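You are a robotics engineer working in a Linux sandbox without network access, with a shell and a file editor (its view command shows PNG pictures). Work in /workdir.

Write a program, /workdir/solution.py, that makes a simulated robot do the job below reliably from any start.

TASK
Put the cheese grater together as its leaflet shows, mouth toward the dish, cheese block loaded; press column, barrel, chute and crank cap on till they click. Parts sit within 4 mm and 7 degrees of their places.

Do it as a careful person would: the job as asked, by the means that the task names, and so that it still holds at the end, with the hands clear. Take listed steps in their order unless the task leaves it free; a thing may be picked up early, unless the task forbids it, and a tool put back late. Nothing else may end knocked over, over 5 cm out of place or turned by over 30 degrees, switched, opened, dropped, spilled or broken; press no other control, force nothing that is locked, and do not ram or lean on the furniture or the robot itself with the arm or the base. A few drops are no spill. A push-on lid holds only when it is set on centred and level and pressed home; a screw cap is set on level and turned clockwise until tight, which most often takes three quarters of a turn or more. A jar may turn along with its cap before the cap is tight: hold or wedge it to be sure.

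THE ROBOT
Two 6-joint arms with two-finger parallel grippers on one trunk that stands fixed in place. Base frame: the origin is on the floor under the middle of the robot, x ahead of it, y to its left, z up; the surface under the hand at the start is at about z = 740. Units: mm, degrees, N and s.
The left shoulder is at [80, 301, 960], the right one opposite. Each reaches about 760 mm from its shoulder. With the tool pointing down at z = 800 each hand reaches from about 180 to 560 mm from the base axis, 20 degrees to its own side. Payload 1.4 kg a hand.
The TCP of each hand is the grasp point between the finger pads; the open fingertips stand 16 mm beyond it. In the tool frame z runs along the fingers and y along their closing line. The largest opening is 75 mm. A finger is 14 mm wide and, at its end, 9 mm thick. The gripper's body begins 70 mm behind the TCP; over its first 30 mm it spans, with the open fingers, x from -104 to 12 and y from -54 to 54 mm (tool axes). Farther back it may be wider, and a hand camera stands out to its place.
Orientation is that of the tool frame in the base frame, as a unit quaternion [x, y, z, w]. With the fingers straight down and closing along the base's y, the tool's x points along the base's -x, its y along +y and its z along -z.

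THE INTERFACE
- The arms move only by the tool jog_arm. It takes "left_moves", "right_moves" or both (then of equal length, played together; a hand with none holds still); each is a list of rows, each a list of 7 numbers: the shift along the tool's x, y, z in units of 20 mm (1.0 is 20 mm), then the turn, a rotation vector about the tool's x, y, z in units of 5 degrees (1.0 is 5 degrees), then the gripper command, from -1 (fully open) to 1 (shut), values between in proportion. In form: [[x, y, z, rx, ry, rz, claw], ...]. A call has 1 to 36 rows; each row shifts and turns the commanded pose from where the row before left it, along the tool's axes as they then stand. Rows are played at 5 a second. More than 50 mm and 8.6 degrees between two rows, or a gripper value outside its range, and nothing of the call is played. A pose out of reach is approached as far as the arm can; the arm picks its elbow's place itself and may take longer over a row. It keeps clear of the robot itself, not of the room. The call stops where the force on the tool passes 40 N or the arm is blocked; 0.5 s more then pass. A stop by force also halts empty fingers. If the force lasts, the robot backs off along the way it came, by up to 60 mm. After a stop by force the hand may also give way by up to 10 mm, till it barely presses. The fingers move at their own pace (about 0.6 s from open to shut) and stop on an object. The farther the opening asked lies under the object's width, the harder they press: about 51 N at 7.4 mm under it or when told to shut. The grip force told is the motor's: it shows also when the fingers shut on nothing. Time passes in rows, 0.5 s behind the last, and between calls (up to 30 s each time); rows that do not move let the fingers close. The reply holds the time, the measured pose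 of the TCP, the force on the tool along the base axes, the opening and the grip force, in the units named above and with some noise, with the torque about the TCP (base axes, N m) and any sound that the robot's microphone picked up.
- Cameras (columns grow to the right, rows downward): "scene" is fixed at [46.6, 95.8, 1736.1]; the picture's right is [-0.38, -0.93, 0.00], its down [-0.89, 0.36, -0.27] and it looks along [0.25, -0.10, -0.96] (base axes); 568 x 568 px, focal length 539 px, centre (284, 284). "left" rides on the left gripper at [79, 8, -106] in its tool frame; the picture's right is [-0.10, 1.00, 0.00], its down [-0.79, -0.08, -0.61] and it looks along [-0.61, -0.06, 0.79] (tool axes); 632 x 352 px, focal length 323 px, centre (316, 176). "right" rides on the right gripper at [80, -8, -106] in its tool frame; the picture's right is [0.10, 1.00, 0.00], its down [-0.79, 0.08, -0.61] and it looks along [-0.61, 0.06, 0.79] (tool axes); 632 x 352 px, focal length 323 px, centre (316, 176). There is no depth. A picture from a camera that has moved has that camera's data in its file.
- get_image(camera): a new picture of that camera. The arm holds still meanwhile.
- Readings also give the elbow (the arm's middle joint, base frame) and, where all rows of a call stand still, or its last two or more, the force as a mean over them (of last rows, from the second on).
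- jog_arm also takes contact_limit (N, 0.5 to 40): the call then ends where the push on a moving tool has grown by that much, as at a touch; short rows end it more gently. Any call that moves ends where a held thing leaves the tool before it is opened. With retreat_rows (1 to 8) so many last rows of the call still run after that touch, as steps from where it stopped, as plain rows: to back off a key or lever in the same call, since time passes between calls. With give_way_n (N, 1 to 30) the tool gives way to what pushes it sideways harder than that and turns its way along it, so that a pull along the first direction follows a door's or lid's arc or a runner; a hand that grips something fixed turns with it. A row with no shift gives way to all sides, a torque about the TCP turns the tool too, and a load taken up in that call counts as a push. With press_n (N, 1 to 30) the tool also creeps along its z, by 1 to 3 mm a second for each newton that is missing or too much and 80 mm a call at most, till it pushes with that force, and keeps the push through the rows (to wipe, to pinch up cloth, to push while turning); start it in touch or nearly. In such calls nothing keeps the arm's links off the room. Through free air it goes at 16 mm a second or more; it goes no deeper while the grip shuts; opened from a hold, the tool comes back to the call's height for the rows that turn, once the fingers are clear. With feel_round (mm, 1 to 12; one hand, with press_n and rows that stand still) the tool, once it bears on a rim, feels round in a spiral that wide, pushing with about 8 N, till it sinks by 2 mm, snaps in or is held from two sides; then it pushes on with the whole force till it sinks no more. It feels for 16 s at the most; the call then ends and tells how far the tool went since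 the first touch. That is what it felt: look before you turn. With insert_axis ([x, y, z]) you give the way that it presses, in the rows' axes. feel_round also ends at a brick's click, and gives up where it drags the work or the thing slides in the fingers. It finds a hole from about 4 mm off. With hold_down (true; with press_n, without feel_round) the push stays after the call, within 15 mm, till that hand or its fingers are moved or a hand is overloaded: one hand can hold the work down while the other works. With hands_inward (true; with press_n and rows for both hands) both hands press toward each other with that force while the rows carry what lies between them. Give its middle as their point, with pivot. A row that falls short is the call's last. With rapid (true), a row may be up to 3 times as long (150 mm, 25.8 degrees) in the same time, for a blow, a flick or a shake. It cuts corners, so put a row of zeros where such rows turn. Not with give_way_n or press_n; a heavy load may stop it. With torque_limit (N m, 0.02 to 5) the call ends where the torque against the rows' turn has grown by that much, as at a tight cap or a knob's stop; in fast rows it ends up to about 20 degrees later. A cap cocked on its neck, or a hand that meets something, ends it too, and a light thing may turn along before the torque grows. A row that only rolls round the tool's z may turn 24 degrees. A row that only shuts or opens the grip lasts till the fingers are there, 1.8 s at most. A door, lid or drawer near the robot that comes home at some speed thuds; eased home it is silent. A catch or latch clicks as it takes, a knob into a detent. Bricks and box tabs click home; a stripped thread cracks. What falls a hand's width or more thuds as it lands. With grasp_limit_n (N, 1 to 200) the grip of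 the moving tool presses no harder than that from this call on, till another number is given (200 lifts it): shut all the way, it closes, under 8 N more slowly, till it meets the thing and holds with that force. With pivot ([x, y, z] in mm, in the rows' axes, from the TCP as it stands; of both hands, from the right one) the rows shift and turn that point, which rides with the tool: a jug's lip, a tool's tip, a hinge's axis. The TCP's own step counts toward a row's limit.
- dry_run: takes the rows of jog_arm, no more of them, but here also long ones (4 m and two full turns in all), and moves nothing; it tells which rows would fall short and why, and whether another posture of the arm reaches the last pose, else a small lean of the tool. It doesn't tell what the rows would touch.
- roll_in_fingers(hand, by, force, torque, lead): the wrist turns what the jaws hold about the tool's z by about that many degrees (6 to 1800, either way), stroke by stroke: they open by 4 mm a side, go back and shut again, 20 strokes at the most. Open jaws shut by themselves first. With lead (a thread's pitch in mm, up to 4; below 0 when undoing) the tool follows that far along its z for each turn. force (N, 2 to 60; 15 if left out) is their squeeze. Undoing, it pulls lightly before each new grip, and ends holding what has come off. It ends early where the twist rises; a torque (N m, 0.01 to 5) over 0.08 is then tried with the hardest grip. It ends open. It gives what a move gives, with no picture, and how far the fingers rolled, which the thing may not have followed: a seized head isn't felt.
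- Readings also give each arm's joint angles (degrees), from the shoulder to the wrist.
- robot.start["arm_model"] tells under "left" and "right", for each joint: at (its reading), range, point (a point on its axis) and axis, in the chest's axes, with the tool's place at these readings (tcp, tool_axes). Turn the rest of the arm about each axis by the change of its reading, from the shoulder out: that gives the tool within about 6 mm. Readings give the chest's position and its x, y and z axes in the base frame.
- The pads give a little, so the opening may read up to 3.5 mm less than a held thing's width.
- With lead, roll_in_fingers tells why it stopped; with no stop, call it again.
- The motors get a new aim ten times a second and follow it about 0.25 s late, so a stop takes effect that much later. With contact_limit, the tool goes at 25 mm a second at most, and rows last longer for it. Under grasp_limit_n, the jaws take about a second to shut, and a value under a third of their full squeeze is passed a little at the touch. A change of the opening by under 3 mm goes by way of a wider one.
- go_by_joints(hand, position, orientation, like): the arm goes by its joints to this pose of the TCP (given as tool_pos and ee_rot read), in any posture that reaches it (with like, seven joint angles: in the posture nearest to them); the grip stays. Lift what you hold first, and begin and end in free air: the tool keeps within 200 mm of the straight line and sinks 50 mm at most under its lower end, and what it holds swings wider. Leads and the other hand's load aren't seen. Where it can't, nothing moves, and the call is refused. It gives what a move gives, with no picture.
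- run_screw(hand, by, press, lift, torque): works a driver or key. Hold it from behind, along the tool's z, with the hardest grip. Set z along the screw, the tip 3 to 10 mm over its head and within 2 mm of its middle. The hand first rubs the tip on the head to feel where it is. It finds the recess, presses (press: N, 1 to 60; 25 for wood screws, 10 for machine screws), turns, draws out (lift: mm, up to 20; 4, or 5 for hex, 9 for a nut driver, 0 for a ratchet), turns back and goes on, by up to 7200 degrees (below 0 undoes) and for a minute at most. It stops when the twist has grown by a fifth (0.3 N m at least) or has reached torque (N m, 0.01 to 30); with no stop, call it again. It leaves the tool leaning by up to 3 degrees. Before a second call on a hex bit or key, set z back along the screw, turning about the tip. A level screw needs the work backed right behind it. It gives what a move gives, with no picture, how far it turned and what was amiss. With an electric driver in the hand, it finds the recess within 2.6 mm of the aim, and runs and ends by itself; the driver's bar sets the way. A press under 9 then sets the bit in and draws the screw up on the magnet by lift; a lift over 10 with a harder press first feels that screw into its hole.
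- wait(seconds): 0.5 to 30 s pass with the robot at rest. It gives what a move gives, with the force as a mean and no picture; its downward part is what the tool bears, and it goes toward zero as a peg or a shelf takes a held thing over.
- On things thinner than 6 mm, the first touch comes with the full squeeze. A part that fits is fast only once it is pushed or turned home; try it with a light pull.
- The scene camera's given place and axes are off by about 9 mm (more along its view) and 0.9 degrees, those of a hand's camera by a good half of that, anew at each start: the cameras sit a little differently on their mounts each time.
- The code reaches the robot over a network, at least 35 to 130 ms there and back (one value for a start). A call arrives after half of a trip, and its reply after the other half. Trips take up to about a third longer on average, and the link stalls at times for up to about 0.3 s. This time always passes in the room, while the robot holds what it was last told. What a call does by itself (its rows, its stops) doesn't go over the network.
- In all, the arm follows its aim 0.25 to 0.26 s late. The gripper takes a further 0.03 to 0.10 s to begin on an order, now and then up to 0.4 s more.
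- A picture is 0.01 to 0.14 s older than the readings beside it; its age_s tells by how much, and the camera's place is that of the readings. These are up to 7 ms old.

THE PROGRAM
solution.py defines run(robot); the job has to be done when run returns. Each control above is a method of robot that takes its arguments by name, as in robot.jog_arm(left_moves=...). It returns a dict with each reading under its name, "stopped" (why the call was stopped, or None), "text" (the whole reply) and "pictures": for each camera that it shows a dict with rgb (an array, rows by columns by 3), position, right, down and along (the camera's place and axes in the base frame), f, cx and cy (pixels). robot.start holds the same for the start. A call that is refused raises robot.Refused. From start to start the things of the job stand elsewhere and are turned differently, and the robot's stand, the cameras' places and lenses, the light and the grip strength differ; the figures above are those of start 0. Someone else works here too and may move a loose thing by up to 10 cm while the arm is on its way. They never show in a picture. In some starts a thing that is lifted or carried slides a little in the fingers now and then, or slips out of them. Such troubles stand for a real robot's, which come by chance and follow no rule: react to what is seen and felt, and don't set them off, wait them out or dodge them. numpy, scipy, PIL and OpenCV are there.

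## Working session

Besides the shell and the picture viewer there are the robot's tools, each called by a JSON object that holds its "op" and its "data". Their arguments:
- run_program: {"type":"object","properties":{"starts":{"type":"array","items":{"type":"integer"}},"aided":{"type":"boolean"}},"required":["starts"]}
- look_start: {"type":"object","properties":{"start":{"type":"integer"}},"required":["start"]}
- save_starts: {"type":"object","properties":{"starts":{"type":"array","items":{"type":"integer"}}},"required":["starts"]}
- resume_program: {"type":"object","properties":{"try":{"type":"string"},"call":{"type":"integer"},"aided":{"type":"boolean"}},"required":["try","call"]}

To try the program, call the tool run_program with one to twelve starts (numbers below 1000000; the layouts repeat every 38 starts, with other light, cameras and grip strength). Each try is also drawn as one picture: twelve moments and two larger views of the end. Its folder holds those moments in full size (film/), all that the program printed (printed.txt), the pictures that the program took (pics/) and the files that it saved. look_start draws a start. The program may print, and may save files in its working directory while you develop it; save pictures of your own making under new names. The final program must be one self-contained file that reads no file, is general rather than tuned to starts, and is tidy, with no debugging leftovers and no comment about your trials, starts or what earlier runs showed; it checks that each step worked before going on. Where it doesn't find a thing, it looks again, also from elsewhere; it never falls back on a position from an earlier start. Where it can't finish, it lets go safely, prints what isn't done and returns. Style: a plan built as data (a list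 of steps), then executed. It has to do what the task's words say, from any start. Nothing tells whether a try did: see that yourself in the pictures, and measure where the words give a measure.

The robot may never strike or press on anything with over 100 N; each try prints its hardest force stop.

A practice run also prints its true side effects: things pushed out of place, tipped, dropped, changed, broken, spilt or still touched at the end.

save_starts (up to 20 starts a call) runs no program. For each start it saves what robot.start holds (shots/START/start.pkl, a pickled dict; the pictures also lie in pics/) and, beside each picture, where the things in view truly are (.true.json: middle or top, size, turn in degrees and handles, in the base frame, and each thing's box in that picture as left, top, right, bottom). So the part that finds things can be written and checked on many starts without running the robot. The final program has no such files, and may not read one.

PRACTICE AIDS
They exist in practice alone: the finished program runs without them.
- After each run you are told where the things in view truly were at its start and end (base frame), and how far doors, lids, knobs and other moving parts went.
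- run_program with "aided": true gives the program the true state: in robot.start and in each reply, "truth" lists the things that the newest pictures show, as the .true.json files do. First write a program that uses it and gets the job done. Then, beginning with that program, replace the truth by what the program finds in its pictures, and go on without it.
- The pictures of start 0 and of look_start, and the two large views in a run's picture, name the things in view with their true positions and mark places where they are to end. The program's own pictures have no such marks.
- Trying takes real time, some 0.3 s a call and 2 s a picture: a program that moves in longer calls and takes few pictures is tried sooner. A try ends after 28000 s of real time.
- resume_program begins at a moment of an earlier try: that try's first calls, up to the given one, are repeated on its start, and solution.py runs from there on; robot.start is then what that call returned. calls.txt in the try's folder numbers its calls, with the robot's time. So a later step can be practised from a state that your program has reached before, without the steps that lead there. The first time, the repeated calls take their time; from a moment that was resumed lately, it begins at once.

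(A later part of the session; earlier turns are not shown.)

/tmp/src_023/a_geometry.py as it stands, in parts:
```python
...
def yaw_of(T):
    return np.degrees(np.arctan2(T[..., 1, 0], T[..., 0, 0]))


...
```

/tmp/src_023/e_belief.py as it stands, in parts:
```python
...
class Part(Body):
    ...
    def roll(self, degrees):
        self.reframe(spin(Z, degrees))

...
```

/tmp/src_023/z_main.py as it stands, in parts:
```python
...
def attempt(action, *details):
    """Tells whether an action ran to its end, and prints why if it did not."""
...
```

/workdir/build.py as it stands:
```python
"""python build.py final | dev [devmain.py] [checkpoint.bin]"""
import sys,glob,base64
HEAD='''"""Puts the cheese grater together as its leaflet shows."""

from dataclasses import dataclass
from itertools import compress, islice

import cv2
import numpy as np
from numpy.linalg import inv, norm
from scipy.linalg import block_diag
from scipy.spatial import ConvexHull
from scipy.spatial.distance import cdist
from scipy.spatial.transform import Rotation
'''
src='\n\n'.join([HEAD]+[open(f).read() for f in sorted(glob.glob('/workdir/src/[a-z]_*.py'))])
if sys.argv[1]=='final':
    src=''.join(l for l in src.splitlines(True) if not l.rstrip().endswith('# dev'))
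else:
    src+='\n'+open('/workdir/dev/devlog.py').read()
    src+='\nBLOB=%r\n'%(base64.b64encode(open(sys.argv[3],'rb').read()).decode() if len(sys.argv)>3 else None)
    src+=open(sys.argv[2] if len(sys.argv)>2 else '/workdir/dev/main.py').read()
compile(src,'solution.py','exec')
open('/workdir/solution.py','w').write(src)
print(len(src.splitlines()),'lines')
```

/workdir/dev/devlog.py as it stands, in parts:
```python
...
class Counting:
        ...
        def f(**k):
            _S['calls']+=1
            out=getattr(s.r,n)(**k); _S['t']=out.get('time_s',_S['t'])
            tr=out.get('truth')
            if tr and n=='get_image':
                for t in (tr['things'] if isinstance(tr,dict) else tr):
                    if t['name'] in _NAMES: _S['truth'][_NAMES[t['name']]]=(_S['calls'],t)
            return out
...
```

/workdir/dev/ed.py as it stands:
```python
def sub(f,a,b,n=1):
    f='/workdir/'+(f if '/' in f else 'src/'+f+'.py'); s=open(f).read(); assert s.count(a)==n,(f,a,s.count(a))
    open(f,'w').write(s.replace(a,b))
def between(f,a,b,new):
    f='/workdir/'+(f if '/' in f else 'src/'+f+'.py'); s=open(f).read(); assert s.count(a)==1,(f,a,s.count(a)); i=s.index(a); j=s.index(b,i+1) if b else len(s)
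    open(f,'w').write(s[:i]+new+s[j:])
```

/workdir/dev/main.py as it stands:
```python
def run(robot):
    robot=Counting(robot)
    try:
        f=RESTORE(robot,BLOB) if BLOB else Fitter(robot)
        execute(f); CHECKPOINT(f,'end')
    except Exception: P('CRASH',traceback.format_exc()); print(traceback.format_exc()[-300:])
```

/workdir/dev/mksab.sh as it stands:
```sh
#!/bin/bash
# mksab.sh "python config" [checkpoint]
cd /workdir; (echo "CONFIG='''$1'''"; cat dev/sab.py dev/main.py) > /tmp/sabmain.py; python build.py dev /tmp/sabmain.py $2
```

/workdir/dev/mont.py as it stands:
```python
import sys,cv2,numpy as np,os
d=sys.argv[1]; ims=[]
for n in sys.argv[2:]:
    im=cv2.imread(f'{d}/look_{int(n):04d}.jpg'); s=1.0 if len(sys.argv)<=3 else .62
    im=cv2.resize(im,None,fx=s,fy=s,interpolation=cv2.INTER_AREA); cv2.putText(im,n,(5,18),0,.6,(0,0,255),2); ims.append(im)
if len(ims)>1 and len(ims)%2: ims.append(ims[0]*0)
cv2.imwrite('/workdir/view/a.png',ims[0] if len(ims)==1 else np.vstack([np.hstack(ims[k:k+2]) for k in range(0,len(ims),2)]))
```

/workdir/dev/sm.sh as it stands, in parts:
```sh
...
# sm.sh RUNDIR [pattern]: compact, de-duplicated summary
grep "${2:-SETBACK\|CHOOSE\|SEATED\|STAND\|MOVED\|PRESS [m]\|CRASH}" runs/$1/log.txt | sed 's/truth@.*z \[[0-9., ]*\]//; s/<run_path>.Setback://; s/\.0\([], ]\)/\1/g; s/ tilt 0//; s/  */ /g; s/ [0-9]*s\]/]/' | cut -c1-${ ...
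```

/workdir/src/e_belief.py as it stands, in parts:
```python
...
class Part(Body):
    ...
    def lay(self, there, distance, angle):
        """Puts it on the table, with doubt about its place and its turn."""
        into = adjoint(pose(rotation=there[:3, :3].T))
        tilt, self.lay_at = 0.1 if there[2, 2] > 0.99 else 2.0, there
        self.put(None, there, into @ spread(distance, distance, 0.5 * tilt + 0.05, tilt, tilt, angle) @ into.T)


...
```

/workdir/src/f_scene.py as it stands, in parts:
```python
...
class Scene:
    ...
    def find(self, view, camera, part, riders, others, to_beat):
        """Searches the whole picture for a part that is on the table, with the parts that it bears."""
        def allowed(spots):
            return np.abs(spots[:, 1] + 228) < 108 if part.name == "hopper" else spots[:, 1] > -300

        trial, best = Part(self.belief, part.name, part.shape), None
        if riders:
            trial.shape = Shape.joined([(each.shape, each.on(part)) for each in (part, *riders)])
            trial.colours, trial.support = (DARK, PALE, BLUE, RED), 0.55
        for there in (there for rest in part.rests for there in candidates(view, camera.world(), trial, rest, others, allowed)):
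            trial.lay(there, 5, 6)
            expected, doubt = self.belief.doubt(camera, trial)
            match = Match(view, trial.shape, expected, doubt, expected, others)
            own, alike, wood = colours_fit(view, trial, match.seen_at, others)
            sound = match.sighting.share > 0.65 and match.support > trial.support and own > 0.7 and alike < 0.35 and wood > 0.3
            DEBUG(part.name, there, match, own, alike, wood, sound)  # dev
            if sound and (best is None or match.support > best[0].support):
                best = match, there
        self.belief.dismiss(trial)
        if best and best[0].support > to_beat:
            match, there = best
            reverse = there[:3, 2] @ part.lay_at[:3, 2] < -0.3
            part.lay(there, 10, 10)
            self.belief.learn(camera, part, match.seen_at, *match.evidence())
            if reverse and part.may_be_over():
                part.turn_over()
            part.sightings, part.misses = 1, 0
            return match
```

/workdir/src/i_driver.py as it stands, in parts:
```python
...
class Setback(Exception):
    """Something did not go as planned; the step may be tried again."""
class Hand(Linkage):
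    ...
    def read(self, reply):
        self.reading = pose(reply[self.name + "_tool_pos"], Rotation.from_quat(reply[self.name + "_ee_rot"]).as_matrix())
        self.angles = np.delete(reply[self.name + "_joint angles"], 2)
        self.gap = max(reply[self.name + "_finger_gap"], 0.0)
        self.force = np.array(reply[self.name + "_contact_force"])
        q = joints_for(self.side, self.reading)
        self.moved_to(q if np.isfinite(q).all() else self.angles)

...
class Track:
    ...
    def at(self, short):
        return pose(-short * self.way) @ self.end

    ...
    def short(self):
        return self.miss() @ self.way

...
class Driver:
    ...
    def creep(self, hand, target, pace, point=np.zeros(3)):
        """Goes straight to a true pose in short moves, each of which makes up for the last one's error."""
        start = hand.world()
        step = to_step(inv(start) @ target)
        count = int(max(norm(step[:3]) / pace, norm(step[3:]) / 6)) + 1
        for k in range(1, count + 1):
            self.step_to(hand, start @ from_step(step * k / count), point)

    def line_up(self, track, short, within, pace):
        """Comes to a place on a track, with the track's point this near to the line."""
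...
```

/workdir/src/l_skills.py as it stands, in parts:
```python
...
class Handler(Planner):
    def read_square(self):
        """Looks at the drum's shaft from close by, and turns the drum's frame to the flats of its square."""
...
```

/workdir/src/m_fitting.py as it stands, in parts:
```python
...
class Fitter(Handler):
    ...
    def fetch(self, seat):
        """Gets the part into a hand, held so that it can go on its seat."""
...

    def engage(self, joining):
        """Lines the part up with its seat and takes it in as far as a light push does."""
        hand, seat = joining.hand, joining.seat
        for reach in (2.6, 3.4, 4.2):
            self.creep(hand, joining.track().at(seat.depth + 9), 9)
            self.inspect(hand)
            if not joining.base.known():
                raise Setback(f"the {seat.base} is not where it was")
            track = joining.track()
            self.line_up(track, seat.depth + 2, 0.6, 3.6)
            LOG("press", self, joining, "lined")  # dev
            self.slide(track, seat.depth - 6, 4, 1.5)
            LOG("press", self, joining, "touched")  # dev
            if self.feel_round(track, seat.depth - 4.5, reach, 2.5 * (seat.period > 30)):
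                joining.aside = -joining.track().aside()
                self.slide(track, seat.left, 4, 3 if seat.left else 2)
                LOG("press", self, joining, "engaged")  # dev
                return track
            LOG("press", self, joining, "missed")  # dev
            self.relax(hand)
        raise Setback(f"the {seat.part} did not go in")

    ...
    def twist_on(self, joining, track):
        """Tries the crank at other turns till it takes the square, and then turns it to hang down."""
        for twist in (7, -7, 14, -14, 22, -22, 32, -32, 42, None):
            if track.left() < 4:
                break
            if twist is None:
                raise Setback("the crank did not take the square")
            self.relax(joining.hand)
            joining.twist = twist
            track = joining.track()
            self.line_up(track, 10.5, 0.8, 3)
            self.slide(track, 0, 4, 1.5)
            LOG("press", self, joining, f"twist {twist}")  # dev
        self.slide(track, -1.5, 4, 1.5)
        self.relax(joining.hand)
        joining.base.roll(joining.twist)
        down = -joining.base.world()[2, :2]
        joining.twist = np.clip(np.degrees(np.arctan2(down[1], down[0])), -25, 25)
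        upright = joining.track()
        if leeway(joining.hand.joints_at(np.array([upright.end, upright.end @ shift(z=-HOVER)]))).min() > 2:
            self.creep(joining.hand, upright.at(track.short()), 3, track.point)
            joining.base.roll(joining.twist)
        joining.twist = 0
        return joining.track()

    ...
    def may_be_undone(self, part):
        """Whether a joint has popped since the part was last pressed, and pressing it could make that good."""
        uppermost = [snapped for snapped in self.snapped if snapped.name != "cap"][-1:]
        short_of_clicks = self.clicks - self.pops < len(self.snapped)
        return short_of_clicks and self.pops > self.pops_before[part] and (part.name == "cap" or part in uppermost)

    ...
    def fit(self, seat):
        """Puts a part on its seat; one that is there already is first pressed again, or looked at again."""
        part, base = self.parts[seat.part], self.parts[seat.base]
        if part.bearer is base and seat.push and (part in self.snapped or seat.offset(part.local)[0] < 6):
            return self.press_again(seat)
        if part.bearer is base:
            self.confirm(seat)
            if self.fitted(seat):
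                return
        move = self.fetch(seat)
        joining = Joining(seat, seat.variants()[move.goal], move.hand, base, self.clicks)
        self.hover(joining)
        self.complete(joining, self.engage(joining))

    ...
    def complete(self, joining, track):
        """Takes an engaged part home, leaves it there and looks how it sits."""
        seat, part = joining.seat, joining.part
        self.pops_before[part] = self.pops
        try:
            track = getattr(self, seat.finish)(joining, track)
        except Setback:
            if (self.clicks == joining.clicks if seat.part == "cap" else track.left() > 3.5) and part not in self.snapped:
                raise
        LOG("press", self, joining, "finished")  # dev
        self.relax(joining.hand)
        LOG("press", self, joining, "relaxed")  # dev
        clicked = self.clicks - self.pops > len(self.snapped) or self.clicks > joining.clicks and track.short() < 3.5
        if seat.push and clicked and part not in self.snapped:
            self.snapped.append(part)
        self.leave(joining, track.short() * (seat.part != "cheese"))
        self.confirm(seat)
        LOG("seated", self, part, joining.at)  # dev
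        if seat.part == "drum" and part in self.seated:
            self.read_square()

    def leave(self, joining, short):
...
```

```bash
cd /workdir; grep "SETBACK\|CHOOSE\|SEATED\|MOVED\|PRESS m\|SABO\|heard\|^\[[0-9 s]*\] end\|STEP" runs/028_start78/log.txt | sed 's/<run_path>.Setback://; s/\.0\([], ]\)/\1/g; s/  */ /g; s/ [0-9]*s\]/]/' | cut -c1-200 | head -60
```

```text
[600] STEP put the cap in its place clicks 2-0/2
[600] CHOOSE cap [566.4 -96.8 739.7] yaw 5 tilt 0 take 33 end 32 direct 32 stops 1 score 32
[621] SABOTAGE drop cap
[622] SETBACK sees_held < inspect < hover < fit < attempt :: the cap slipped from the fingers
[622] STEP find the parts clicks 2-0/2
[631] STEP put the cap in its place clicks 2-0/2
[631] CHOOSE cap [526.2 8. 739.4] yaw 112 tilt 1 truth@631 [523, 6, 747] yaw 136 tilt 0 z [740, 755] take 33 end 33 direct 22 stops 11 score 23
[631] CHOOSE cap [526.2 8. 739.4] yaw 112 tilt 1 truth@631 [523, 6, 747] yaw 136 tilt 0 z [740, 755] take 33 end 33 direct 24 stops 1 score 25
[635] SETBACK seize < pick < pick2 < fetch < fetch2 < fit :: the cap is not where it was
[635] STEP find the parts clicks 2-0/2
[638] end cap 0.02 False
[638] STEP put the cap in its place clicks 2-0/2
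[638] CHOOSE cap [525.7 7.8 739.8] yaw -142 tilt 3 truth@638 [523, 6, 747] yaw 136 tilt 0 z [740, 755] take 33 end 33 direct 20 stops 16 score 26
[641] end cap 0.03 False
[641] SETBACK seize < pick < pick2 < fetch < fetch2 < fit :: the cap is not where it was
[641] STEP find the parts clicks 2-0/2
[644] end cap 0.02 False
[644] STEP put the cap in its place clicks 2-0/2
[644] CHOOSE cap [525.7 7.9 739.6] yaw 52 tilt 2 truth@644 [523, 6, 747] yaw 136 tilt 0 z [740, 755] take 33 end 33 direct 20 stops 11 score 22
[644] CHOOSE cap [525.7 7.9 739.6] yaw 52 tilt 2 truth@644 [523, 6, 747] yaw 136 tilt 0 z [740, 755] take 33 end 33 direct 23 stops 6 score 23
[649] SETBACK seize < pick < pick2 < fetch < fetch2 < fit :: the cap is not where it was
[649] STEP find the parts clicks 2-0/2
[653] STEP put the cap in its place clicks 2-0/2
[653] CHOOSE cap [525.9 7.7 739.5] yaw -82 tilt 2 truth@653 [523, 6, 747] yaw 136 tilt 0 z [740, 755] take 33 end 33 direct 22 stops 11 score 23
[656] end cap 0.01 False
[656] SETBACK seize < pick < pick2 < fetch < fetch2 < fit :: the cap is not where it was
[656] STEP find the parts clicks 2-0/2
[659] STEP put the cap in its place clicks 2-0/2
[659] CHOOSE cap [526. 7.6 740. ] yaw 135 tilt 1 truth@659 [523, 6, 747] yaw 136 tilt 0 z [740, 755] take 33 end 33 direct 20 stops 16 score 26
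[663] end cap 0.01 False
[668] end cap 0.07 False
[699] end cap 0.02 False
[703] end cap 0.02 False
[706] CHOOSE cap [470.5 -9.4 739. ] yaw -119 tilt 2 truth@706 [468, -11, 747] yaw 74 tilt 0 z [740, 755] take 33 end 32 direct 31 stops 1 score 31
[709] end cap 0.02 False
[709] SETBACK seize < pick < pick2 < fetch < fetch2 < fit :: the cap is not where it was
[709] STEP find the parts clicks 2-0/2
[712] end cap 0.01 False
[712] STEP put the crank in its place clicks 2-0/2
[714] end cap 0.01 False
[729] CHOOSE crank [412.9 -2.9 740. ] yaw 130 tilt 0 truth@729 [410, -4, 759] yaw 130 tilt 0 z [740, 778] take 33 end 35 direct 31 stops 1 score 32
[733] end cap 0.03 False
[737] end cap 0.2 False
[772] MOVED drum 756 [323, 21, 861] -176 -> 772 [324, 13, 861] -177 tilt 94
[772] MOVED barrel 756 [322, 28, 857] -87 -> 772 [323, 20, 857] -86 tilt 5
[966] SETBACK twist_on < complete < fit < attempt :: the crank did not take the square
[981] MOVED drum 772 [324, 13, 861] -177 -> 981 [323, 19, 862] -176 tilt 91
[999] STEP put the crank in its place clicks 2-0/2
[999] CHOOSE crank [616.5 -85.5 740. ] yaw -40 tilt 0 truth@999 [615, -88, 759] yaw -39 tilt 0 z [740, 778] take 28 end 35 direct 16 stops 55 score 18
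[999] CHOOSE crank [616.5 -85.5 740. ] yaw -40 tilt 0 truth@999 [615, -88, 759] yaw -39 tilt 0 z [740, 778] take 29 end 35 direct 22 stops 1 score 23
[1048] MOVED drum 1032 [323, 19, 862] -176 -> 1048 [323, 12, 861] 180 tilt 95
[1058] text: heard: snap
[1079] PRESS missed crank left 20.4 [-1.5 -0.5 14.6 0.3 0.1 -0.3] F [ 4.3 -0.2 -5.6] clicks 3 0
[1138] PRESS missed crank left 20.3 [ 0.4 -2.6 15.2 0.6 -0.6 -1.8] F [-1.4 -1. 0. ] clicks 3 0
[1214] PRESS missed crank left 21.3 [ 2.4 -1.3 15.1 0.3 0.1 -0.9] F [ 5.1 -5. 3.6] clicks 3 0
[1216] SETBACK engage < fit < attempt :: the crank did not go in
[1231] end cap 0.02 False
[1245] end cap 0.01 False
[1245] STEP put the crank in its place clicks 3-0/2
[1245] CHOOSE crank [427.1 -42.8 740. ] yaw 120 tilt 0 truth@1245 [426, -45, 759] yaw 120 tilt 0 z [740, 778] take 33 end 35 direct 31 stops 1 score 32
```

```bash
cd /workdir; grep "LOOK" runs/028_start78/log.txt | awk -F'[][ ]' '$2>=600 && $2<=735' | grep -o "^\[[0-9]*\|LOOK .\|crank[:(][^ ]*\( [nucv][0-9.)]*\)*\|lost \[[^]]*\]" | tr '\n' ' ' | sed 's/\[\([0-9]\)/\n[\1/g' | cut -c1-110; grep -c . runs/028_start78/log.txt; grep "text:" runs/028_start78/log.txt | cut -c1-200 | head
```

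```text
[605 LOOK r lost [] 
[610 LOOK r lost [] 
[621 LOOK r lost [] 
[625 LOOK r lost ['cap'] crank(s0.09 n157 u0 c0.08 v0.84) 
[628 LOOK r lost [] 
[631 LOOK r lost [] 
[635 LOOK r lost [] 
[638 LOOK r lost [] crank(s0.09 n122 u3 c0.17 v0.59) 
[641 LOOK r lost [] 
[644 LOOK r lost [] 
[649 LOOK l lost [] crank(s0.04 n73 u0 c0.50 v0.43) 
[653 LOOK r lost [] 
[656 LOOK r lost [] 
[659 LOOK r lost [] crank(s0.03 n154 u0 c1.00 v0.75) 
[663 LOOK l lost [] 
[668 LOOK l lost [] 
[676 LOOK l lost [] 
[678 LOOK l lost [] 
[681 LOOK l lost [] crank(s0.21 n92 u3 c0.19 v0.52) 
[699 LOOK l lost [] 
[703 LOOK r lost [] crank(s0.09 n148 u1 c1.00 v0.75) 
[706 LOOK r lost [] crank(s0.14 n200 u1 c1.00 v0.97) 
[709 LOOK r lost [] 
[712 LOOK r lost [] crank(s0.18 n199 u1 c0.32 v0.98) 
[714 LOOK r lost [] crank(s0.17 n199 u1 c0.32 v0.98) 
[717 LOOK r lost [] crank(s0.17 n187 u2 c0.77 v0.92) 
[720 LOOK r lost [] crank(s0.24 n190 u5 c1.00 v0.95) 
[723 LOOK r lost [] crank(s0.18 n190 u4 c1.00 v0.93) 
[726 LOOK r crank:0.71/150/1 lost [] 
[729 LOOK r crank:0.79/202/1 lost [] 
[733 LOOK r crank:0.88/106/2 c lost [] 
1836
[1058 1436s]    text: heard: snap
```

```bash
cd /workdir; grep "SEATED crank" runs/023_start78/log.txt | cut -c1-220; awk -F'[][ ]' '$2>=600 && $2<=626' runs/028_start78/log.txt | grep " jog" | cut -c1-130; rm -f view/a.png; python dev/mont.py runs/028_start78 610 621 625 706
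```

```text
[600 816s] SEATED crank True False [-0.4  0.3 -0.5 -0.9  1.8  2.5] truth@600 [327.0, -25.0, 834.0] yaw 50.0 tilt 96 z [795.0, 873.0] | truth@600 [323.0, 20.0, 860.0] yaw -179.0 tilt 91 z [830.0, 891.0]
[601 817s]  jog l 19 sum [  29.5   89.5 -295.7  -55.2   25.7  -71.6] at [ 257.2  305.5 1074.6] F [ 1.  -0.3 -2. ] gap 46.8  
[602 818s]  jog r 3 sum [0. 0. 0. 0. 0. 0.] at [324.3 -71.2 898. ] F [ 1.6  1.1 -1.6] gap 34.1  
[603 823s]  jog r 19 sum [  97.2 -196.1   99.2   -5.8   82.4  -46.6] at [545.2 -69.3 808.9] F [-5.7 -5.7  1. ] gap 34.1  
[604 824s]  jog r 1 sum [0. 0. 0. 0. 0. 0.] at [544.8 -69.2 808.6] F [0.8 0.7 0.7] gap 34.1  
[606 825s]  jog r 2 sum [ 0.6 -1.  13.1  0.3  0.6  0.1] at [548.8 -74.  798.4] F [1.3 0.1 0.7] gap 34.1  
[607 826s]  jog r 2 sum [ 0.4  0.7 11.2 -0.3  0.3 -0.2] at [552.4 -79.  787.4] F [-5.2 -4.9  1.6] gap 34.1  
[608 827s]  jog r 2 sum [-1.2  1.6 11.5 -0.3  0.  -0.4] at [554.5 -82.7 777.2] F [-5.  -3.8  1.9] gap 34.1  
[609 828s]  jog r 1 sum [0. 0. 0. 0. 0. 0.] at [554.7 -82.6 777.2] F [-5.  -3.8  2.2] gap 34.1  
[611 829s]  jog r 2 sum [1.1 0.4 9.7 0.  0.  0.2] at [557.6 -84.8 769.5] F [-0.4 -0.5  1. ] gap 34.1  
[612 830s]  jog r 2 sum [ 0.2  0.6  8.1 -0.   0.  -0.2] at [560.2 -88.2 762.5] F [-0.7  0.2  1.5] gap 34.1  
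[613 831s]  jog r 2 sum [ 2.3 -1.   6.5  0.1  0.1  0.2] at [564.  -91.9 758.4] F [-7.4 -2.5  4.7] gap 33.9  
[614 832s]  jog r 2 sum [-1.4  0.9 -0.7 -0.  -0.7 -0.1] at [564.1 -92.  759.1] F [2.9 6.7 4.2] gap 33.9  
[615 833s]  jog r 2 sum [-0.5  3.4 -0.2 -0.9 -0.2 -0.5] at [563.4 -94.6 759.3] F [-5.7 -4.8  1.6] gap 33.7  
[616 834s]  jog r 2 sum [-2.7 -0.9  1.   0.1 -0.1 -0.2] at [562.7 -93.  758.7] F [-6.2 -4.2  3.9] gap 34.3  
[617 835s]  jog r 3 sum [0. 0. 0. 0. 0. 0.] at [563.8 -93.4 758.5] F [-5.5 -4.4  2.5] gap 19.3 {'grasp_limit_n': 200} 
[618 837s]  jog r 3 sum [ 12.4  -0.5 -21.2   0.2   0.4   0.2] at [561.2 -95.  775.7] F [ 2.1  2.6 -2.1] gap 19.3  
[619 838s]  jog r 3 sum [ 13.5  -2.7 -24.3   0.7   0.1  -0.2] at [563.4 -93.  803.6] F [ 0.3  0.8 -1.7] gap 19.3  
[620 839s]  jog r 1 sum [0. 0. 0. 0. 0. 0.] at [563.2 -93.1 803.7] F [-0.5  1.1 -1.6] gap 19.3  
[622 844s]  jog r 19 sum [-132.2  186.7  -99.3   15.6  -80.2   45.7] at [326.3 -69.2 864.8] F [ 2.8  0.  -0.7] gap 0.1  
[623 850s]  jog r 27 sum [ 65.5 -66.2 -30.5  37.7  67.2  55.5] at [309.3 -52.5 920.3] F [3.8 1.8 0. ] gap 0.1  
[624 850s]  jog r 1 sum [0. 0. 0. 0. 0. 0.] at [309.2 -52.5 920.3] F [2.6 2.5 0.6] gap 0.1  
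[626 855s]  jog r 8 sum [ 67.  -23.5  12.7  -1.8 -18.5 -17.2] at [ 265.6 -113.1  906.8] F [1.9 3.2 1.4] gap 0.1  
```

View /workdir/view/a.png

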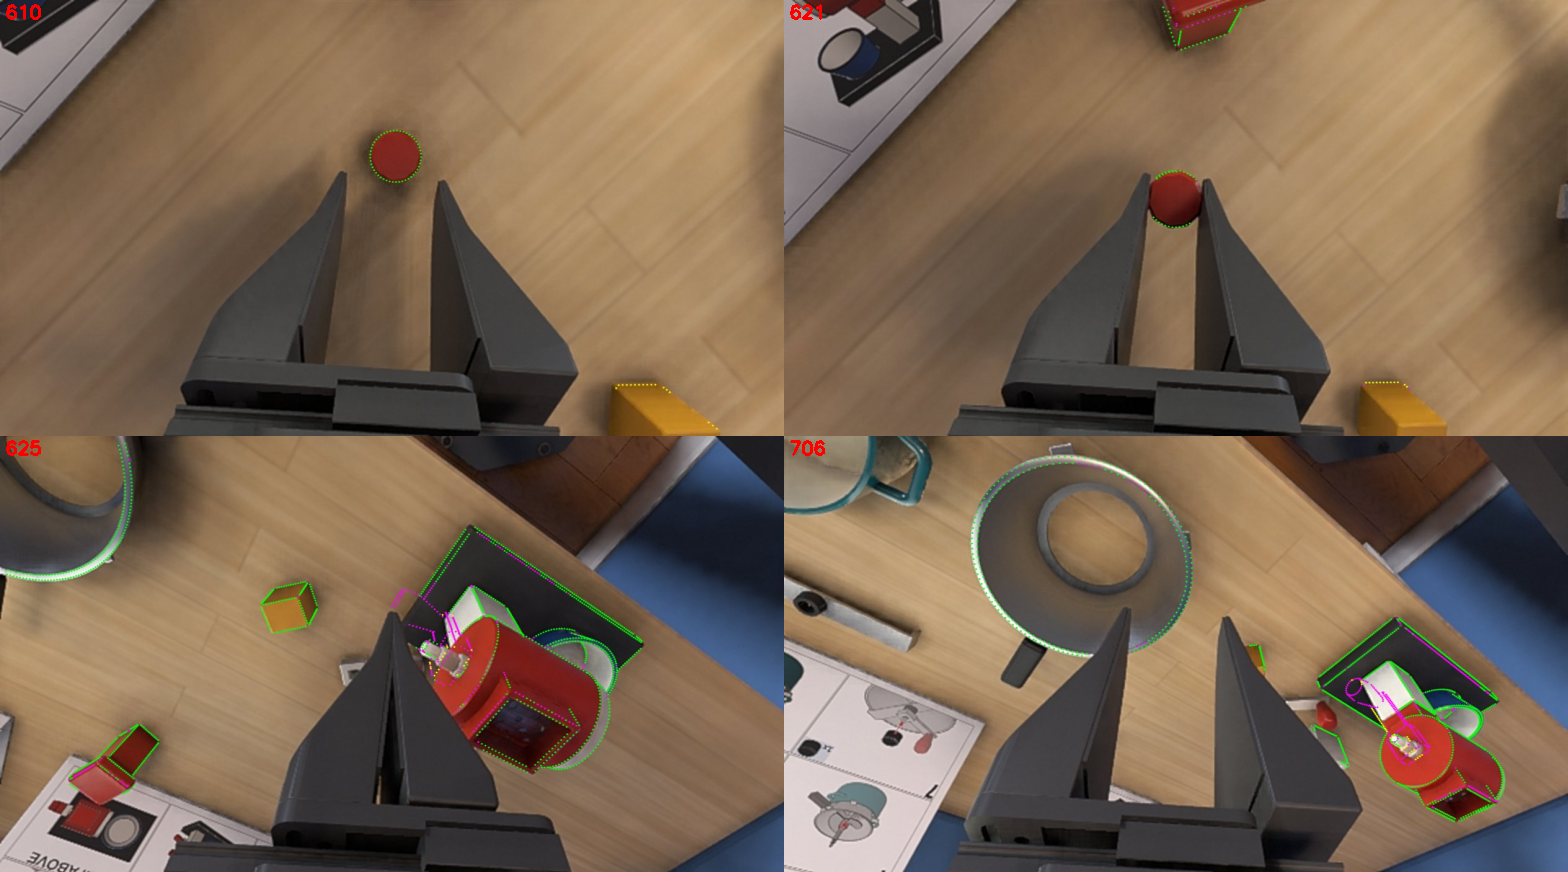

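```bash
cd /workdir; ls runs/028_start78/pics | head -8; ls runs/028_start78/film; head -3 runs/028_start78/calls.txt; sed -n '598,603p' runs/028_start78/calls.txt; sed -n '598,603p' runs/023_start78/calls.txt; awk -F'[][ ]' '$2>=600 && $2<=604' runs/023_start78/log.txt | grep " jog" | cut -c1-130
```

```text
1044_right.json
1044_right.png
1047_right.json
1047_right.png
1062_right.json
1062_right.png
1065_right.json
1065_right.png
00_0s.png
01_50s.png
02_103s.png
03_203s.png
04_324s.png
05_502s.png
06_694s.png
07_855s.png
08_1055s.png
09_1441s.png
10_1776s.png
11_2128s.png
1 1.6 s jog_arm
2 1.6 s get_image
3 3.2 s jog_arm
598 810.9 s jog_arm
599 811.7 s jog_arm
600 811.8 s get_image
601 817.1 s jog_arm
602 818.3 s jog_arm
603 822.7 s jog_arm
598 815.3 s jog_arm
599 816.1 s jog_arm
600 816.2 s get_image
601 821.7 s jog_arm
602 822.9 s jog_arm
603 827.4 s jog_arm
[601 822s]  jog l 19 sum [  29.5   89.5 -295.7  -55.2   25.7  -71.6] at [ 257.2  305.7 1074.2] F [ 1.4 -0.6 -2. ] gap 46.7  
[602 823s]  jog r 3 sum [0. 0. 0. 0. 0. 0.] at [324.8 -71.4 898.1] F [ 1.   0.1 -2.1] gap 34.4  
[603 827s]  jog r 19 sum [  97.5 -195.6   98.9   -5.9   82.5  -46.4] at [544.6 -69.5 808.2] F [-4.2 -3.6  0.6] gap 34.4  
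[604 828s]  jog r 1 sum [0. 0. 0. 0. 0. 0.] at [544.7 -69.6 808.3] F [-4.4 -3.9  0.2] gap 34.4  
```

```bash
cd /workdir; ls runs/028_start78/pics | sort -n | head -4; rm -f view/a.png; python - <<'EOF'
import cv2,numpy as np,glob
fs=sorted(glob.glob('/workdir/runs/028_start78/pics/*.png'),key=lambda f:int(f.split('/')[-1].split('_')[0]))
ims=[cv2.resize(cv2.imread(f),(632,352)) for f in fs[:2]]
print(fs[:2])
cv2.imwrite('/workdir/view/a.png',np.hstack(ims))
EOF
```

```text
654_right.json
654_right.png
659_right.json
659_right.png
['/workdir/runs/028_start78/pics/654_right.png', '/workdir/runs/028_start78/pics/659_right.png']
```

View /workdir/view/a.png

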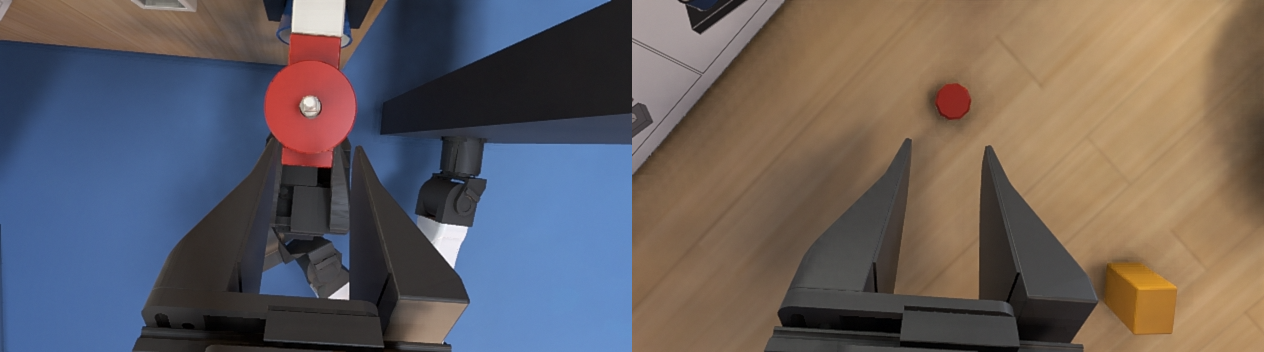

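```bash
cd /workdir; grep "SETBACK\|CHOOSE\|SEATED\|MOVED\|PRESS\|SABO\|heard\|STEP\|backing" runs/028_start78/log.txt | awk -F'[][ ]' '$2>=729' | sed 's/<run_path>.Setback://; s/\.0\([], ]\)/\1/g; s/  */ /g; s/ [0-9]*s\]/]/; s/truth@.*//' | cut -c1-140 | head -70
```

```text
[729] CHOOSE crank [412.9 -2.9 740. ] yaw 130 tilt 0 
[752] backing [27.]
[772] MOVED drum 756 [323, 21, 861] -176 -> 772 [324, 13, 861] -177 tilt 94
[772] MOVED barrel 756 [322, 28, 857] -87 -> 772 [323, 20, 857] -86 tilt 5
[776] PRESS lined crank left 22.6 [-0. -0.5 22.6 -0. -0.3 -0.7] F [ 0.6 0. -3.5] clicks 2 0
[782] PRESS touched crank left 12.2 [ 0.3 -0. 11.9 -0.4 0.1 0.1] F [-3.5 -1.7 0.4] clicks 2 0
[789] PRESS engaged crank left 10 [ 1.1 1.8 5.2 0.5 -0.4 0.2] F [-3.1 -9.6 0.9] clicks 2 0
[799] PRESS twist 7 crank left 9.5 [ 1.2 3.4 6. 0.4 -0.5 6.9] F [ 2.6 -6.2 2.7] clicks 2 0
[815] PRESS twist -7 crank left 9.3 [ 0.7 -3.3 7.1 0.1 -0.1 -7.1] F [-0.6 -4.1 -1.8] clicks 2 0
[834] PRESS twist 14 crank left 8.3 [-0.2 7.8 4.7 0.3 -0.2 14.4] F [ 0.4 -4.9 2.8] clicks 2 0
[854] PRESS twist -14 crank left 8.8 [ -0.2 -6.7 5.7 0.2 0.2 -14.8] F [-3.8 -4.9 1.6] clicks 2 0
[874] PRESS twist 22 crank left 8.4 [-1.6 11.5 4.4 0.4 -0.3 22.5] F [-2.3 -7.3 0.3] clicks 2 0
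[891] PRESS twist -22 crank left 9.1 [ -0.8 -10.2 6.9 0.4 -0.1 -22.6] F [ 1.2 -3.4 -1. ] clicks 2 0
[914] PRESS twist 32 crank left 8.3 [-3.3 15.3 5.5 0.4 -0.5 32.3] F [-1.7 -5.7 1.8] clicks 2 0
[938] PRESS twist -32 crank left 8.7 [ -2.9 -13.4 4.1 0.3 0.4 -32.5] F [ 5.7 -3.9 -0.1] clicks 2 0
[966] PRESS twist 42 crank left 7.9 [-6.2 18.7 4.7 0.3 -0.5 42.5] F [ 0.7 -5.9 1.2] clicks 2 0
[966] SETBACK twist_on < complete < fit < attempt :: the crank did not take the square
[981] MOVED drum 772 [324, 13, 861] -177 -> 981 [323, 19, 862] -176 tilt 91
[999] STEP put the crank in its place clicks 2-0/2
[999] CHOOSE crank [616.5 -85.5 740. ] yaw -40 tilt 0 
[999] CHOOSE crank [616.5 -85.5 740. ] yaw -40 tilt 0 
[1028] backing [26.7]
[1048] MOVED drum 1032 [323, 19, 862] -176 -> 1048 [323, 12, 861] 180 tilt 95
[1052] PRESS lined crank left 22.7 [ 0.5 -0.2 22.5 0.2 -0.6 -0. ] F [ 1.7 -0.6 -2.2] clicks 2 0
[1058] text: heard: snap
[1058] PRESS touched crank left 20.5 [ 0.2 -0.6 15.3 0.1 -0.1 -0.1] F [-0.6 -1.2 -3.4] clicks 3 0
[1079] PRESS missed crank left 20.4 [-1.5 -0.5 14.6 0.3 0.1 -0.3] F [ 4.3 -0.2 -5.6] clicks 3 0
[1092] PRESS lined crank left 27.3 [ 0.1 -0.7 22. 0.3 -0.2 -0.2] F [ 0.8 0.9 -3.3] clicks 3 0
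[1102] PRESS touched crank left 21.3 [ 0.7 -0.9 15.2 0.1 -0.4 -0.4] F [ 0. -5.7 2.3] clicks 3 0
[1138] PRESS missed crank left 20.3 [ 0.4 -2.6 15.2 0.6 -0.6 -1.8] F [-1.4 -1. 0. ] clicks 3 0
[1149] PRESS lined crank left 27.5 [ 0.4 0.3 22.3 0.1 -0. -0.1] F [-3.4 -2. 0.1] clicks 3 0
[1159] PRESS touched crank left 21 [ 0.9 -0.9 15.2 0.4 -0.3 -0.5] F [ 0.2 -5.6 2. ] clicks 3 0
[1214] PRESS missed crank left 21.3 [ 2.4 -1.3 15.1 0.3 0.1 -0.9] F [ 5.1 -5. 3.6] clicks 3 0
[1216] SETBACK engage < fit < attempt :: the crank did not go in
[1245] STEP put the crank in its place clicks 3-0/2
[1245] CHOOSE crank [427.1 -42.8 740. ] yaw 120 tilt 0 
[1268] backing [24.8]
[1290] PRESS lined crank left 22 [ 0.5 0.2 22.1 0.2 -0.1 0.1] F [3.1 1.7 0. ] clicks 3 0
[1298] PRESS touched crank left 15.2 [-0.1 -0. 14.1 0.3 -0.2 -0.5] F [-4.2 -9.1 2.7] clicks 3 0
[1298] PRESS engaged crank left 15.2 [-0.1 -0. 14.1 0.3 -0.2 -0.5] F [-4.2 -9.1 2.7] clicks 3 0
[1306] SETBACK step_to < line_up < twist_on < complete < fit < attempt :: the right hand met something
[1333] STEP put the crank in its place clicks 3-0/2
[1333] CHOOSE crank [426.4 -40.8 740. ] yaw 118 tilt 0 
[1356] backing [24.7]
[1379] PRESS lined crank left 21.8 [ 0.4 0.2 22. 0.1 -0.4 0.3] F [ 0.7 -0.5 0.3] clicks 3 0
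[1387] PRESS touched crank left 14.7 [-0. -0.3 13.5 0.2 0.1 -0.6] F [-3.2 -9. 4.4] clicks 3 0
[1387] PRESS engaged crank left 14.7 [-0. -0.3 13.5 0.2 0.1 -0.6] F [-3.2 -9. 4.4] clicks 3 0
[1394] SETBACK step_to < line_up < twist_on < complete < fit < attempt :: the right hand met something
[1420] STEP put the crank in its place clicks 3-0/2
[1420] CHOOSE crank [423.4 -42.3 740. ] yaw 124 tilt 0 
[1443] backing [26.9]
[1469] PRESS lined crank left 21.6 [ 0.2 0.2 21.7 0.1 -0.2 0.3] F [ 1.7 0.2 -2.8] clicks 3 0
[1476] PRESS touched crank left 14.3 [-0. -0.8 14.1 0.2 -0.1 -0.4] F [ 3.2 -2.6 -0.9] clicks 3 0
[1478] PRESS engaged crank left 15.3 [ 0.7 -0.8 13.7 0.3 -0.2 -0.3] F [ -0.6 -10.3 4.9] clicks 3 0
[1486] SETBACK step_to < line_up < twist_on < complete < fit < attempt :: the right hand met something
[1513] STEP put the crank in its place clicks 3-0/2
[1513] CHOOSE crank [425.7 -41.7 740. ] yaw 119 tilt 0 
[1537] backing [27.4]
[1562] PRESS lined crank left 22.1 [ 0.5 -0.2 22.1 -0. 0. -0.1] F [-3.5 -2. 1.5] clicks 3 0
[1567] PRESS touched crank left 14.2 [ 0.6 0. 14. 0.1 -0.3 0. ] F [ 1.4 -4.3 4.3] clicks 3 0
[1569] PRESS engaged crank left 14.3 [ 0.8 -0.5 12.9 0.3 -0.3 -0.4] F [-0.5 -9.2 5.8] clicks 3 0
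[1575] SETBACK step_to < creep < line_up < twist_on < complete < fit :: the right hand met something
[1608] STEP end ROOM 423 670 -363 [3473, 13412] clicks 3-0/2
```

```bash
cd /workdir; grep "LOOK" runs/028_start78/log.txt | awk -F'[][ ]' '$2>=625 && $2<=712' | grep -o "^\[[0-9]*\|cap[:(][^ ]*\( [nucv][0-9.)]*\)*" | tr '\n' ' '; echo; grep -n "cap" src/c_parts.py | cut -c1-220; grep -n "def candidates" -A42 src/d_view.py
```

```text
[625 [628 cap:0.90/93/0 [631 cap:0.90/93/1 [635 cap:0.88/92/2 [638 cap:0.92/93/1 [641 cap:0.89/93/2 c [644 cap:0.91/93/2 [649 cap:0.90/92/1 [653 cap:0.91/93/1 c [656 cap:0.89/60/0 c [659 cap:0.91/93/1 [663 cap:0.88/93/3 [668 cap:0.82/93/2 [676 cap:0.83/46/1 c [678 cap:0.82/46/0 c [681 cap:0.89/46/0 [699 cap:0.91/92/2 [703 cap:0.90/93/4 c [706 [709 cap:0.89/61/0 c [712 cap:0.91/93/1 
9:    s["square"].SPACING, s["cap"].SPACING = 0.8, 1.3
30:    s["cap"].lathe([(0, 0), (10.2, 0), (10.2, 14.7), (0, 14.7)], bevel=1.3)
53:    "cap": ((RED,), (), (0, 0, 12, 6), 1, 0.65),
66:    "cap": [(0, 90, 0), (180, 0, 0)],
72:SOCKETS = {"cap": np.array([1.8 * RING, 6 * RING]), "chute": SQUARE_RING * np.array([[[18.6, 15.7, 0]], [[21.6, 18.6, 0]]])}
240:def candidates(view, camera, part, rest, others, allowed):
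241-    """Poses on the table, best first, where the part's mark has its colour and its edges are borne out."""
242-    *mark, radius = part.mark if rest is HERE else np.multiply(part.mark, (1, 1, 0.6, 0.5))
243-    mark, seen = apply(rest, mark), inv(camera)
244-    scale = view.f / max(camera[2, 3] - TABLE, 140)
245-    times = int(np.clip(np.rint(part.shape.radius * scale / 36), 1, 3))
246-    small = view.shrunk(times)
247-    coloured = np.isin(view.colours, part.colours) & (view.silhouette(others) == 0) & (view.blocked == 0)
248-    pixels = grid(*(np.arange(0, size, 1.5 * times) for size in view.size))
249-    pixels = pixels[view.at(cv2.blur(coloured.astype(np.float32), (int(3 * radius * scale) + 3,) * 2), pixels) > 0.12]
250-    spots = on_level(view, camera, pixels, TABLE + mark[2])
251-    ring = apply(spin(Z, np.arange(0, 360, 30)), X)
252-    spots = spots[allowed(spots) & (norm(spots - camera[:3, 3], axis=1) < 750)]
253-    spots = spots[view.at(coloured, view.project(apply(seen, spots[:, None] + radius * ring))).mean(1) > 0.55]
254-    around = view.project(apply(seen, spots[:, None] - Z * mark[2] + (part.shape.radius + 6) * ring))
255-    spots = spots[(view.at(view.colours, around) == WOOD).mean(1) > 0.35]
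256-    found = []
257-    while len(spots):
258-        near = norm(spots - spots[0], axis=1) < 50 * times
259-        group, spots, tries = spots[near], spots[~near], []
260-        middle = group.mean(0)
261-        for yaw in np.arange(0, part.period if rest is HERE else 360, 7.5):
262-            there = pose(middle) @ spin(Z, yaw) @ pose(-mark) @ rest
263-            sighting = Sighting(small, part.shape, seen @ there, reach=0, most=60, whole=True)
264-            places = apply(seen @ there, sighting.points) + ((group - middle) @ seen[:3, :3].T)[:, None]
265-            merits = small.edginess(places, sighting) / (len(sighting.points) + 1)
266-            tries.append((merits.max(), pose(group[merits.argmax()] - middle) @ there))
267-        found += sorted(tries, key=lambda entry: -entry[0])[:4]
268-    return [there for merit, there in sorted(found, key=lambda entry: -entry[0])[:7] if merit > 0.35]
```

```bash
cd /workdir; sed -n 44,75p src/c_parts.py | cut -c1-200
cat > /tmp/e.py <<'EOF'
exec(open('/workdir/dev/ed.py').read())
sub('e_belief','0.1 if there[2, 2] > 0.99 else 2.0','0.1 if abs(there[2, 2]) > 0.99 else 2.0')
sub('f_scene','''            reverse = there[:3, 2] @ part.lay_at[:3, 2] < -0.3
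''','''            reverse, was = there[:3, 2] @ part.lay_at[:3, 2] < -0.3, part.local
''')
sub('f_scene','''            part.sightings, part.misses = 1, 0
''','''            if was is not None:
                part.roll(part.period * np.rint(yaw_of(inv(part.local) @ was) / part.period))
            part.sightings, part.misses = 1, 0
''')
sub('m_fitting','''            joining.twist = twist
            track = joining.track()
            self.line_up(track, 10.5, 0.8, 3)
''','''            self.check_joints(joining)
            joining.twist = twist
            track = joining.track()
            self.line_up(track, clear, 0.8, 3)
''')
sub('m_fitting','''        for twist in (7, -7''','''        clear = max(track.short() + 2, 10.5)
        for twist in (7, -7''')
sub('m_fitting','''            self.creep(hand, joining.track().at(seat.depth + 9), 9)
''','''            self.check_joints(joining)
            self.creep(hand, joining.track().at(seat.depth + 9), 9)
''')
sub('m_fitting','''    def engage(self''','''    def check_joints(self, joining):
        if any(self.may_be_undone(part) for part in self.snapped if part is not joining.part):
            raise Setback("a joint of the grater has popped open")

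    def engage(self''')
sub('m_fitting','''        if seat.part == "drum" and part in self.seated:
            self.read_square()
''','')
sub('m_fitting','''        move = self.fetch(seat)
''','''        if seat.part == "crank":
            attempt(self.read_square)
        move = self.fetch(seat)
''')
EOF
python /tmp/e.py; python build.py dev; export OMP_NUM_THREADS=1 OPENBLAS_NUM_THREADS=1; python dev/fake.py 2
```

```text
    "hopper": ((PALE, WOOD, DARK, BLUE), (), (0, 0, 60, 40), 1, 0.55),
    "barrel": ((RED,), (DARK,), (0, 0, 55, 22), 360, 0.58),
    "drum": ((PALE,), (WOOD, DARK), (0, 0, 69, 17), 1, 0.5),
    "dish": ((PALE,), (BLUE, DARK), (0, 0, 34, 22), 1, 0.55),
    "pusher": ((RED,), (), (0, 0, 58, 14), 180, 0.6),
    "chute": ((PALE,), (WOOD, DARK), (0, 0, 43, 19), 180, 0.58),
    "column": ((PALE,), (WOOD, DARK), (0, 0, 62, 8), 90, 0.48),
    "cheese": ((YELLOW,), (), (0, 0, 28, 8), 180, 0.67),
    "crank": ((RED,), (PALE, DARK), (26.2, 0, 30, 5), 360, 0.62),
    "cap": ((RED,), (), (0, 0, 12, 6), 1, 0.65),
}

# The turns (rotation vectors) by which each may come to lie when it is not upright.
TOPPLES = {
    "barrel": [(73, 0, 0), (-73, 0, 0), (109, 0, 0), (-109, 0, 0), (0, 90, 0), (0, -90, 0), (180, 0, 0)],
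    "drum": [(0, 92.2, 0)],
    "dish": [(180, 0, 0), (0, 72.5, 0)],
    "pusher": [(83.5, 0, 0), (0, 83.2, 0), (180, 0, 0)],
    "chute": [(90, 0, 0), (0, 90, 0), (180, 0, 0)],
    "column": [(0, 90, 0)],
    "cheese": [(90, 0, 0), (0, 90, 0)],
    "crank": [(87, 5, 0), (-87, 5, 0), (0, -152.7, 0), (0, 87, 0)],
    "cap": [(0, 90, 0), (180, 0, 0)],
}

# Two parts look alike either way up, but for a socket underneath: points just inside its rim, and just outside.
RING = spokes(36)
SQUARE_RING = RING / np.abs(RING).max(1, keepdims=True)
SOCKETS = {"cap": np.array([1.8 * RING, 6 * RING]), "chute": SQUARE_RING * np.array([[[18.6, 15.7, 0]], [[21.6, 18.6, 0]]])}

# A finger's outline in the tool frame, from its inner face outward: along its back, and along the far edge of its pad.
FINGER_BACK = np.array([[6.6, 2.1, 14], [7.25, 2.3, 10], [7.45, 3.2, 4], [7.43, 4.67, -4], [7.34, 6.05, -12],
2513 lines
the grater is put together
2 calls 520 secs 54
```

```bash
cd /workdir; dev/mksab.sh "DROPS=['cap','chute','cheese','pusher'];SHOW=[];SHOVE=['barrel']"
```

```text
2542 lines
```

{"op": "run_program", "data": {"starts": [117,118], "aided": true}}

```text
start 117: the program ran to its end; ended at 361 s after 262 calls; force stops 0; side effects: none; picture: runs/029_start117/film.png
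truly, at the start (base frame, mm): grater foot middle [306.0, 130.0, 758.0], turned -94.0 degrees; cheese dish middle [389.0, 303.0, 757.0], turned 7.0 degrees; grater drum middle [428.0, 64.0, 788.0], turned -79.0 degrees; grater crank middle [458.0, -80.0, 759.0], turned -74.0 degrees; cheese block middle [492.0, 253.0, 758.0], turned 75.0 degrees; cheese pusher middle [369.0, -12.0, 771.0], turned 41.0 degrees; grater column middle [218.0, 189.0, 774.0], turned -90.0 degrees; grater barrel middle [509.0, 396.0, 783.0], turned -175.0 degrees; crank cap middle [428.0, 207.0, 747.0], turned -48.0 degrees; feed chute middle [295.0, -71.0, 761.0], turned 173.0 degrees; cast iron pot middle [335.0, -435.0, 778.0], turned -90.0 degrees; mill hopper middle [365.0, -230.0, 770.0], turned 0.0 degrees; cross bar middle [530.0, -410.0, 751.0], turned -180.0 degrees; sieve disc middle [300.0, -615.0, 751.0], turned 90.0 degrees; mill paddle middle [435.0, -620.0, 786.0], turned 120.0 degrees; mill crank middle [535.0, -591.0, 760.0], turned -90.0 degrees
truly, at the end (base frame, mm): grater foot middle [306.0, 130.0, 758.0], turned -94.0 degrees; cheese dish middle [317.0, 169.0, 774.0], turned -97.0 degrees; grater drum middle [428.0, 64.0, 788.0], turned -79.0 degrees; grater crank middle [458.0, -80.0, 759.0], turned -74.0 degrees; cheese block middle [492.0, 253.0, 758.0], turned 75.0 degrees; cheese pusher middle [369.0, -12.0, 771.0], turned 41.0 degrees; grater column middle [303.0, 85.0, 793.0], turned 176.0 degrees; grater barrel middle [489.0, 145.0, 783.0], turned 60.0 degrees; crank cap middle [428.0, 207.0, 747.0], turned -48.0 degrees; feed chute middle [295.0, -71.0, 761.0], turned 173.0 degrees; mill hopper middle [365.0, -230.0, 770.0], turned 0.0 degrees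; cast iron pot middle [335.0, -435.0, 778.0], turned -90.0 degrees; cheese grater leaflet middle [694.0, 121.0, 873.0], turned -89.0 degrees; cross bar middle [530.0, -410.0, 751.0], turned -180.0 degrees
setback: the grater is not where it was
^
  File "solution.py", line 747, in world
    return self.bearer.world() @ self.local if self.bearer else self.local
           ~~~~~~~~~~~~~~~~~~~~^~~~~~~~~~~~
ValueError: matmul: Input operand 0 does not have enough dimensions (has 0, gufunc core with signature (n?,k),(k,m?)->(n?,m?) requires 1)

start 118: the program ran to its end; ended at 336 s after 248 calls; force stops 0; side effects: none; picture: runs/029_start118/film.png
truly, at the start (base frame, mm): grater foot middle [314.0, 23.0, 758.0], turned -70.0 degrees; cheese dish middle [450.0, 72.0, 757.0], turned -179.0 degrees; grater drum middle [557.0, 251.0, 788.0], turned -175.0 degrees; grater crank middle [561.0, 3.0, 759.0], turned 131.0 degrees; cheese block middle [351.0, -129.0, 758.0], turned 79.0 degrees; cheese pusher middle [443.0, 181.0, 771.0], turned 25.0 degrees; grater column middle [465.0, 310.0, 774.0], turned -54.0 degrees; grater barrel middle [360.0, 357.0, 783.0], turned 137.0 degrees; crank cap middle [421.0, -105.0, 747.0], turned 128.0 degrees; feed chute middle [278.0, -158.0, 761.0], turned 4.0 degrees; cast iron pot middle [335.0, -485.0, 778.0], turned -90.0 degrees; mill hopper middle [365.0, -280.0, 770.0], turned 0.0 degrees; sieve disc middle [300.0, -665.0, 751.0], turned 90.0 degrees; cross bar middle [530.0, -460.0, 751.0], turned -180.0 degrees; mill paddle middle [435.0, -670.0, 786.0], turned 120.0 degrees; bean mill leaflet middle [704.0, -485.0, 873.0], turned -90.0 degrees
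truly, at the end (base frame, mm): grater foot middle [314.0, 23.0, 758.0], turned -70.0 degrees; cheese dish middle [302.0, 56.0, 770.0], turned 128.0 degrees; grater drum middle [557.0, 251.0, 788.0], turned -175.0 degrees; grater crank middle [561.0, 3.0, 759.0], turned 131.0 degrees; cheese block middle [351.0, -129.0, 758.0], turned 79.0 degrees; cheese pusher middle [443.0, 181.0, 771.0], turned 25.0 degrees; grater column middle [330.0, -19.0, 793.0], turned -160.0 degrees; grater barrel middle [430.0, 82.0, 783.0], turned 0.0 degrees; crank cap middle [421.0, -105.0, 747.0], turned 128.0 degrees; feed chute middle [278.0, -158.0, 761.0], turned 4.0 degrees; mill hopper middle [365.0, -280.0, 770.0], turned 0.0 degrees; cross bar middle [530.0, -460.0, 751.0], turned -180.0 degrees; cast iron pot middle [335.0, -485.0, 778.0], turned -90.0 degrees; bean mill leaflet middle [704.0, -485.0, 873.0], turned -90.0 degrees; cheese grater leaflet middle [720.0, 72.0, 873.0], turned -89.0 degrees
setback: the grater is not where it was
^
  File "solution.py", line 747, in world
    return self.bearer.world() @ self.local if self.bearer else self.local
           ~~~~~~~~~~~~~~~~~~~~^~~~~~~~~~~~
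ValueError: matmul: Input operand 0 does not have enough dimensions (has 0, gufunc core with signature (n?,k),(k,m?)->(n?,m?) requires 1)
```

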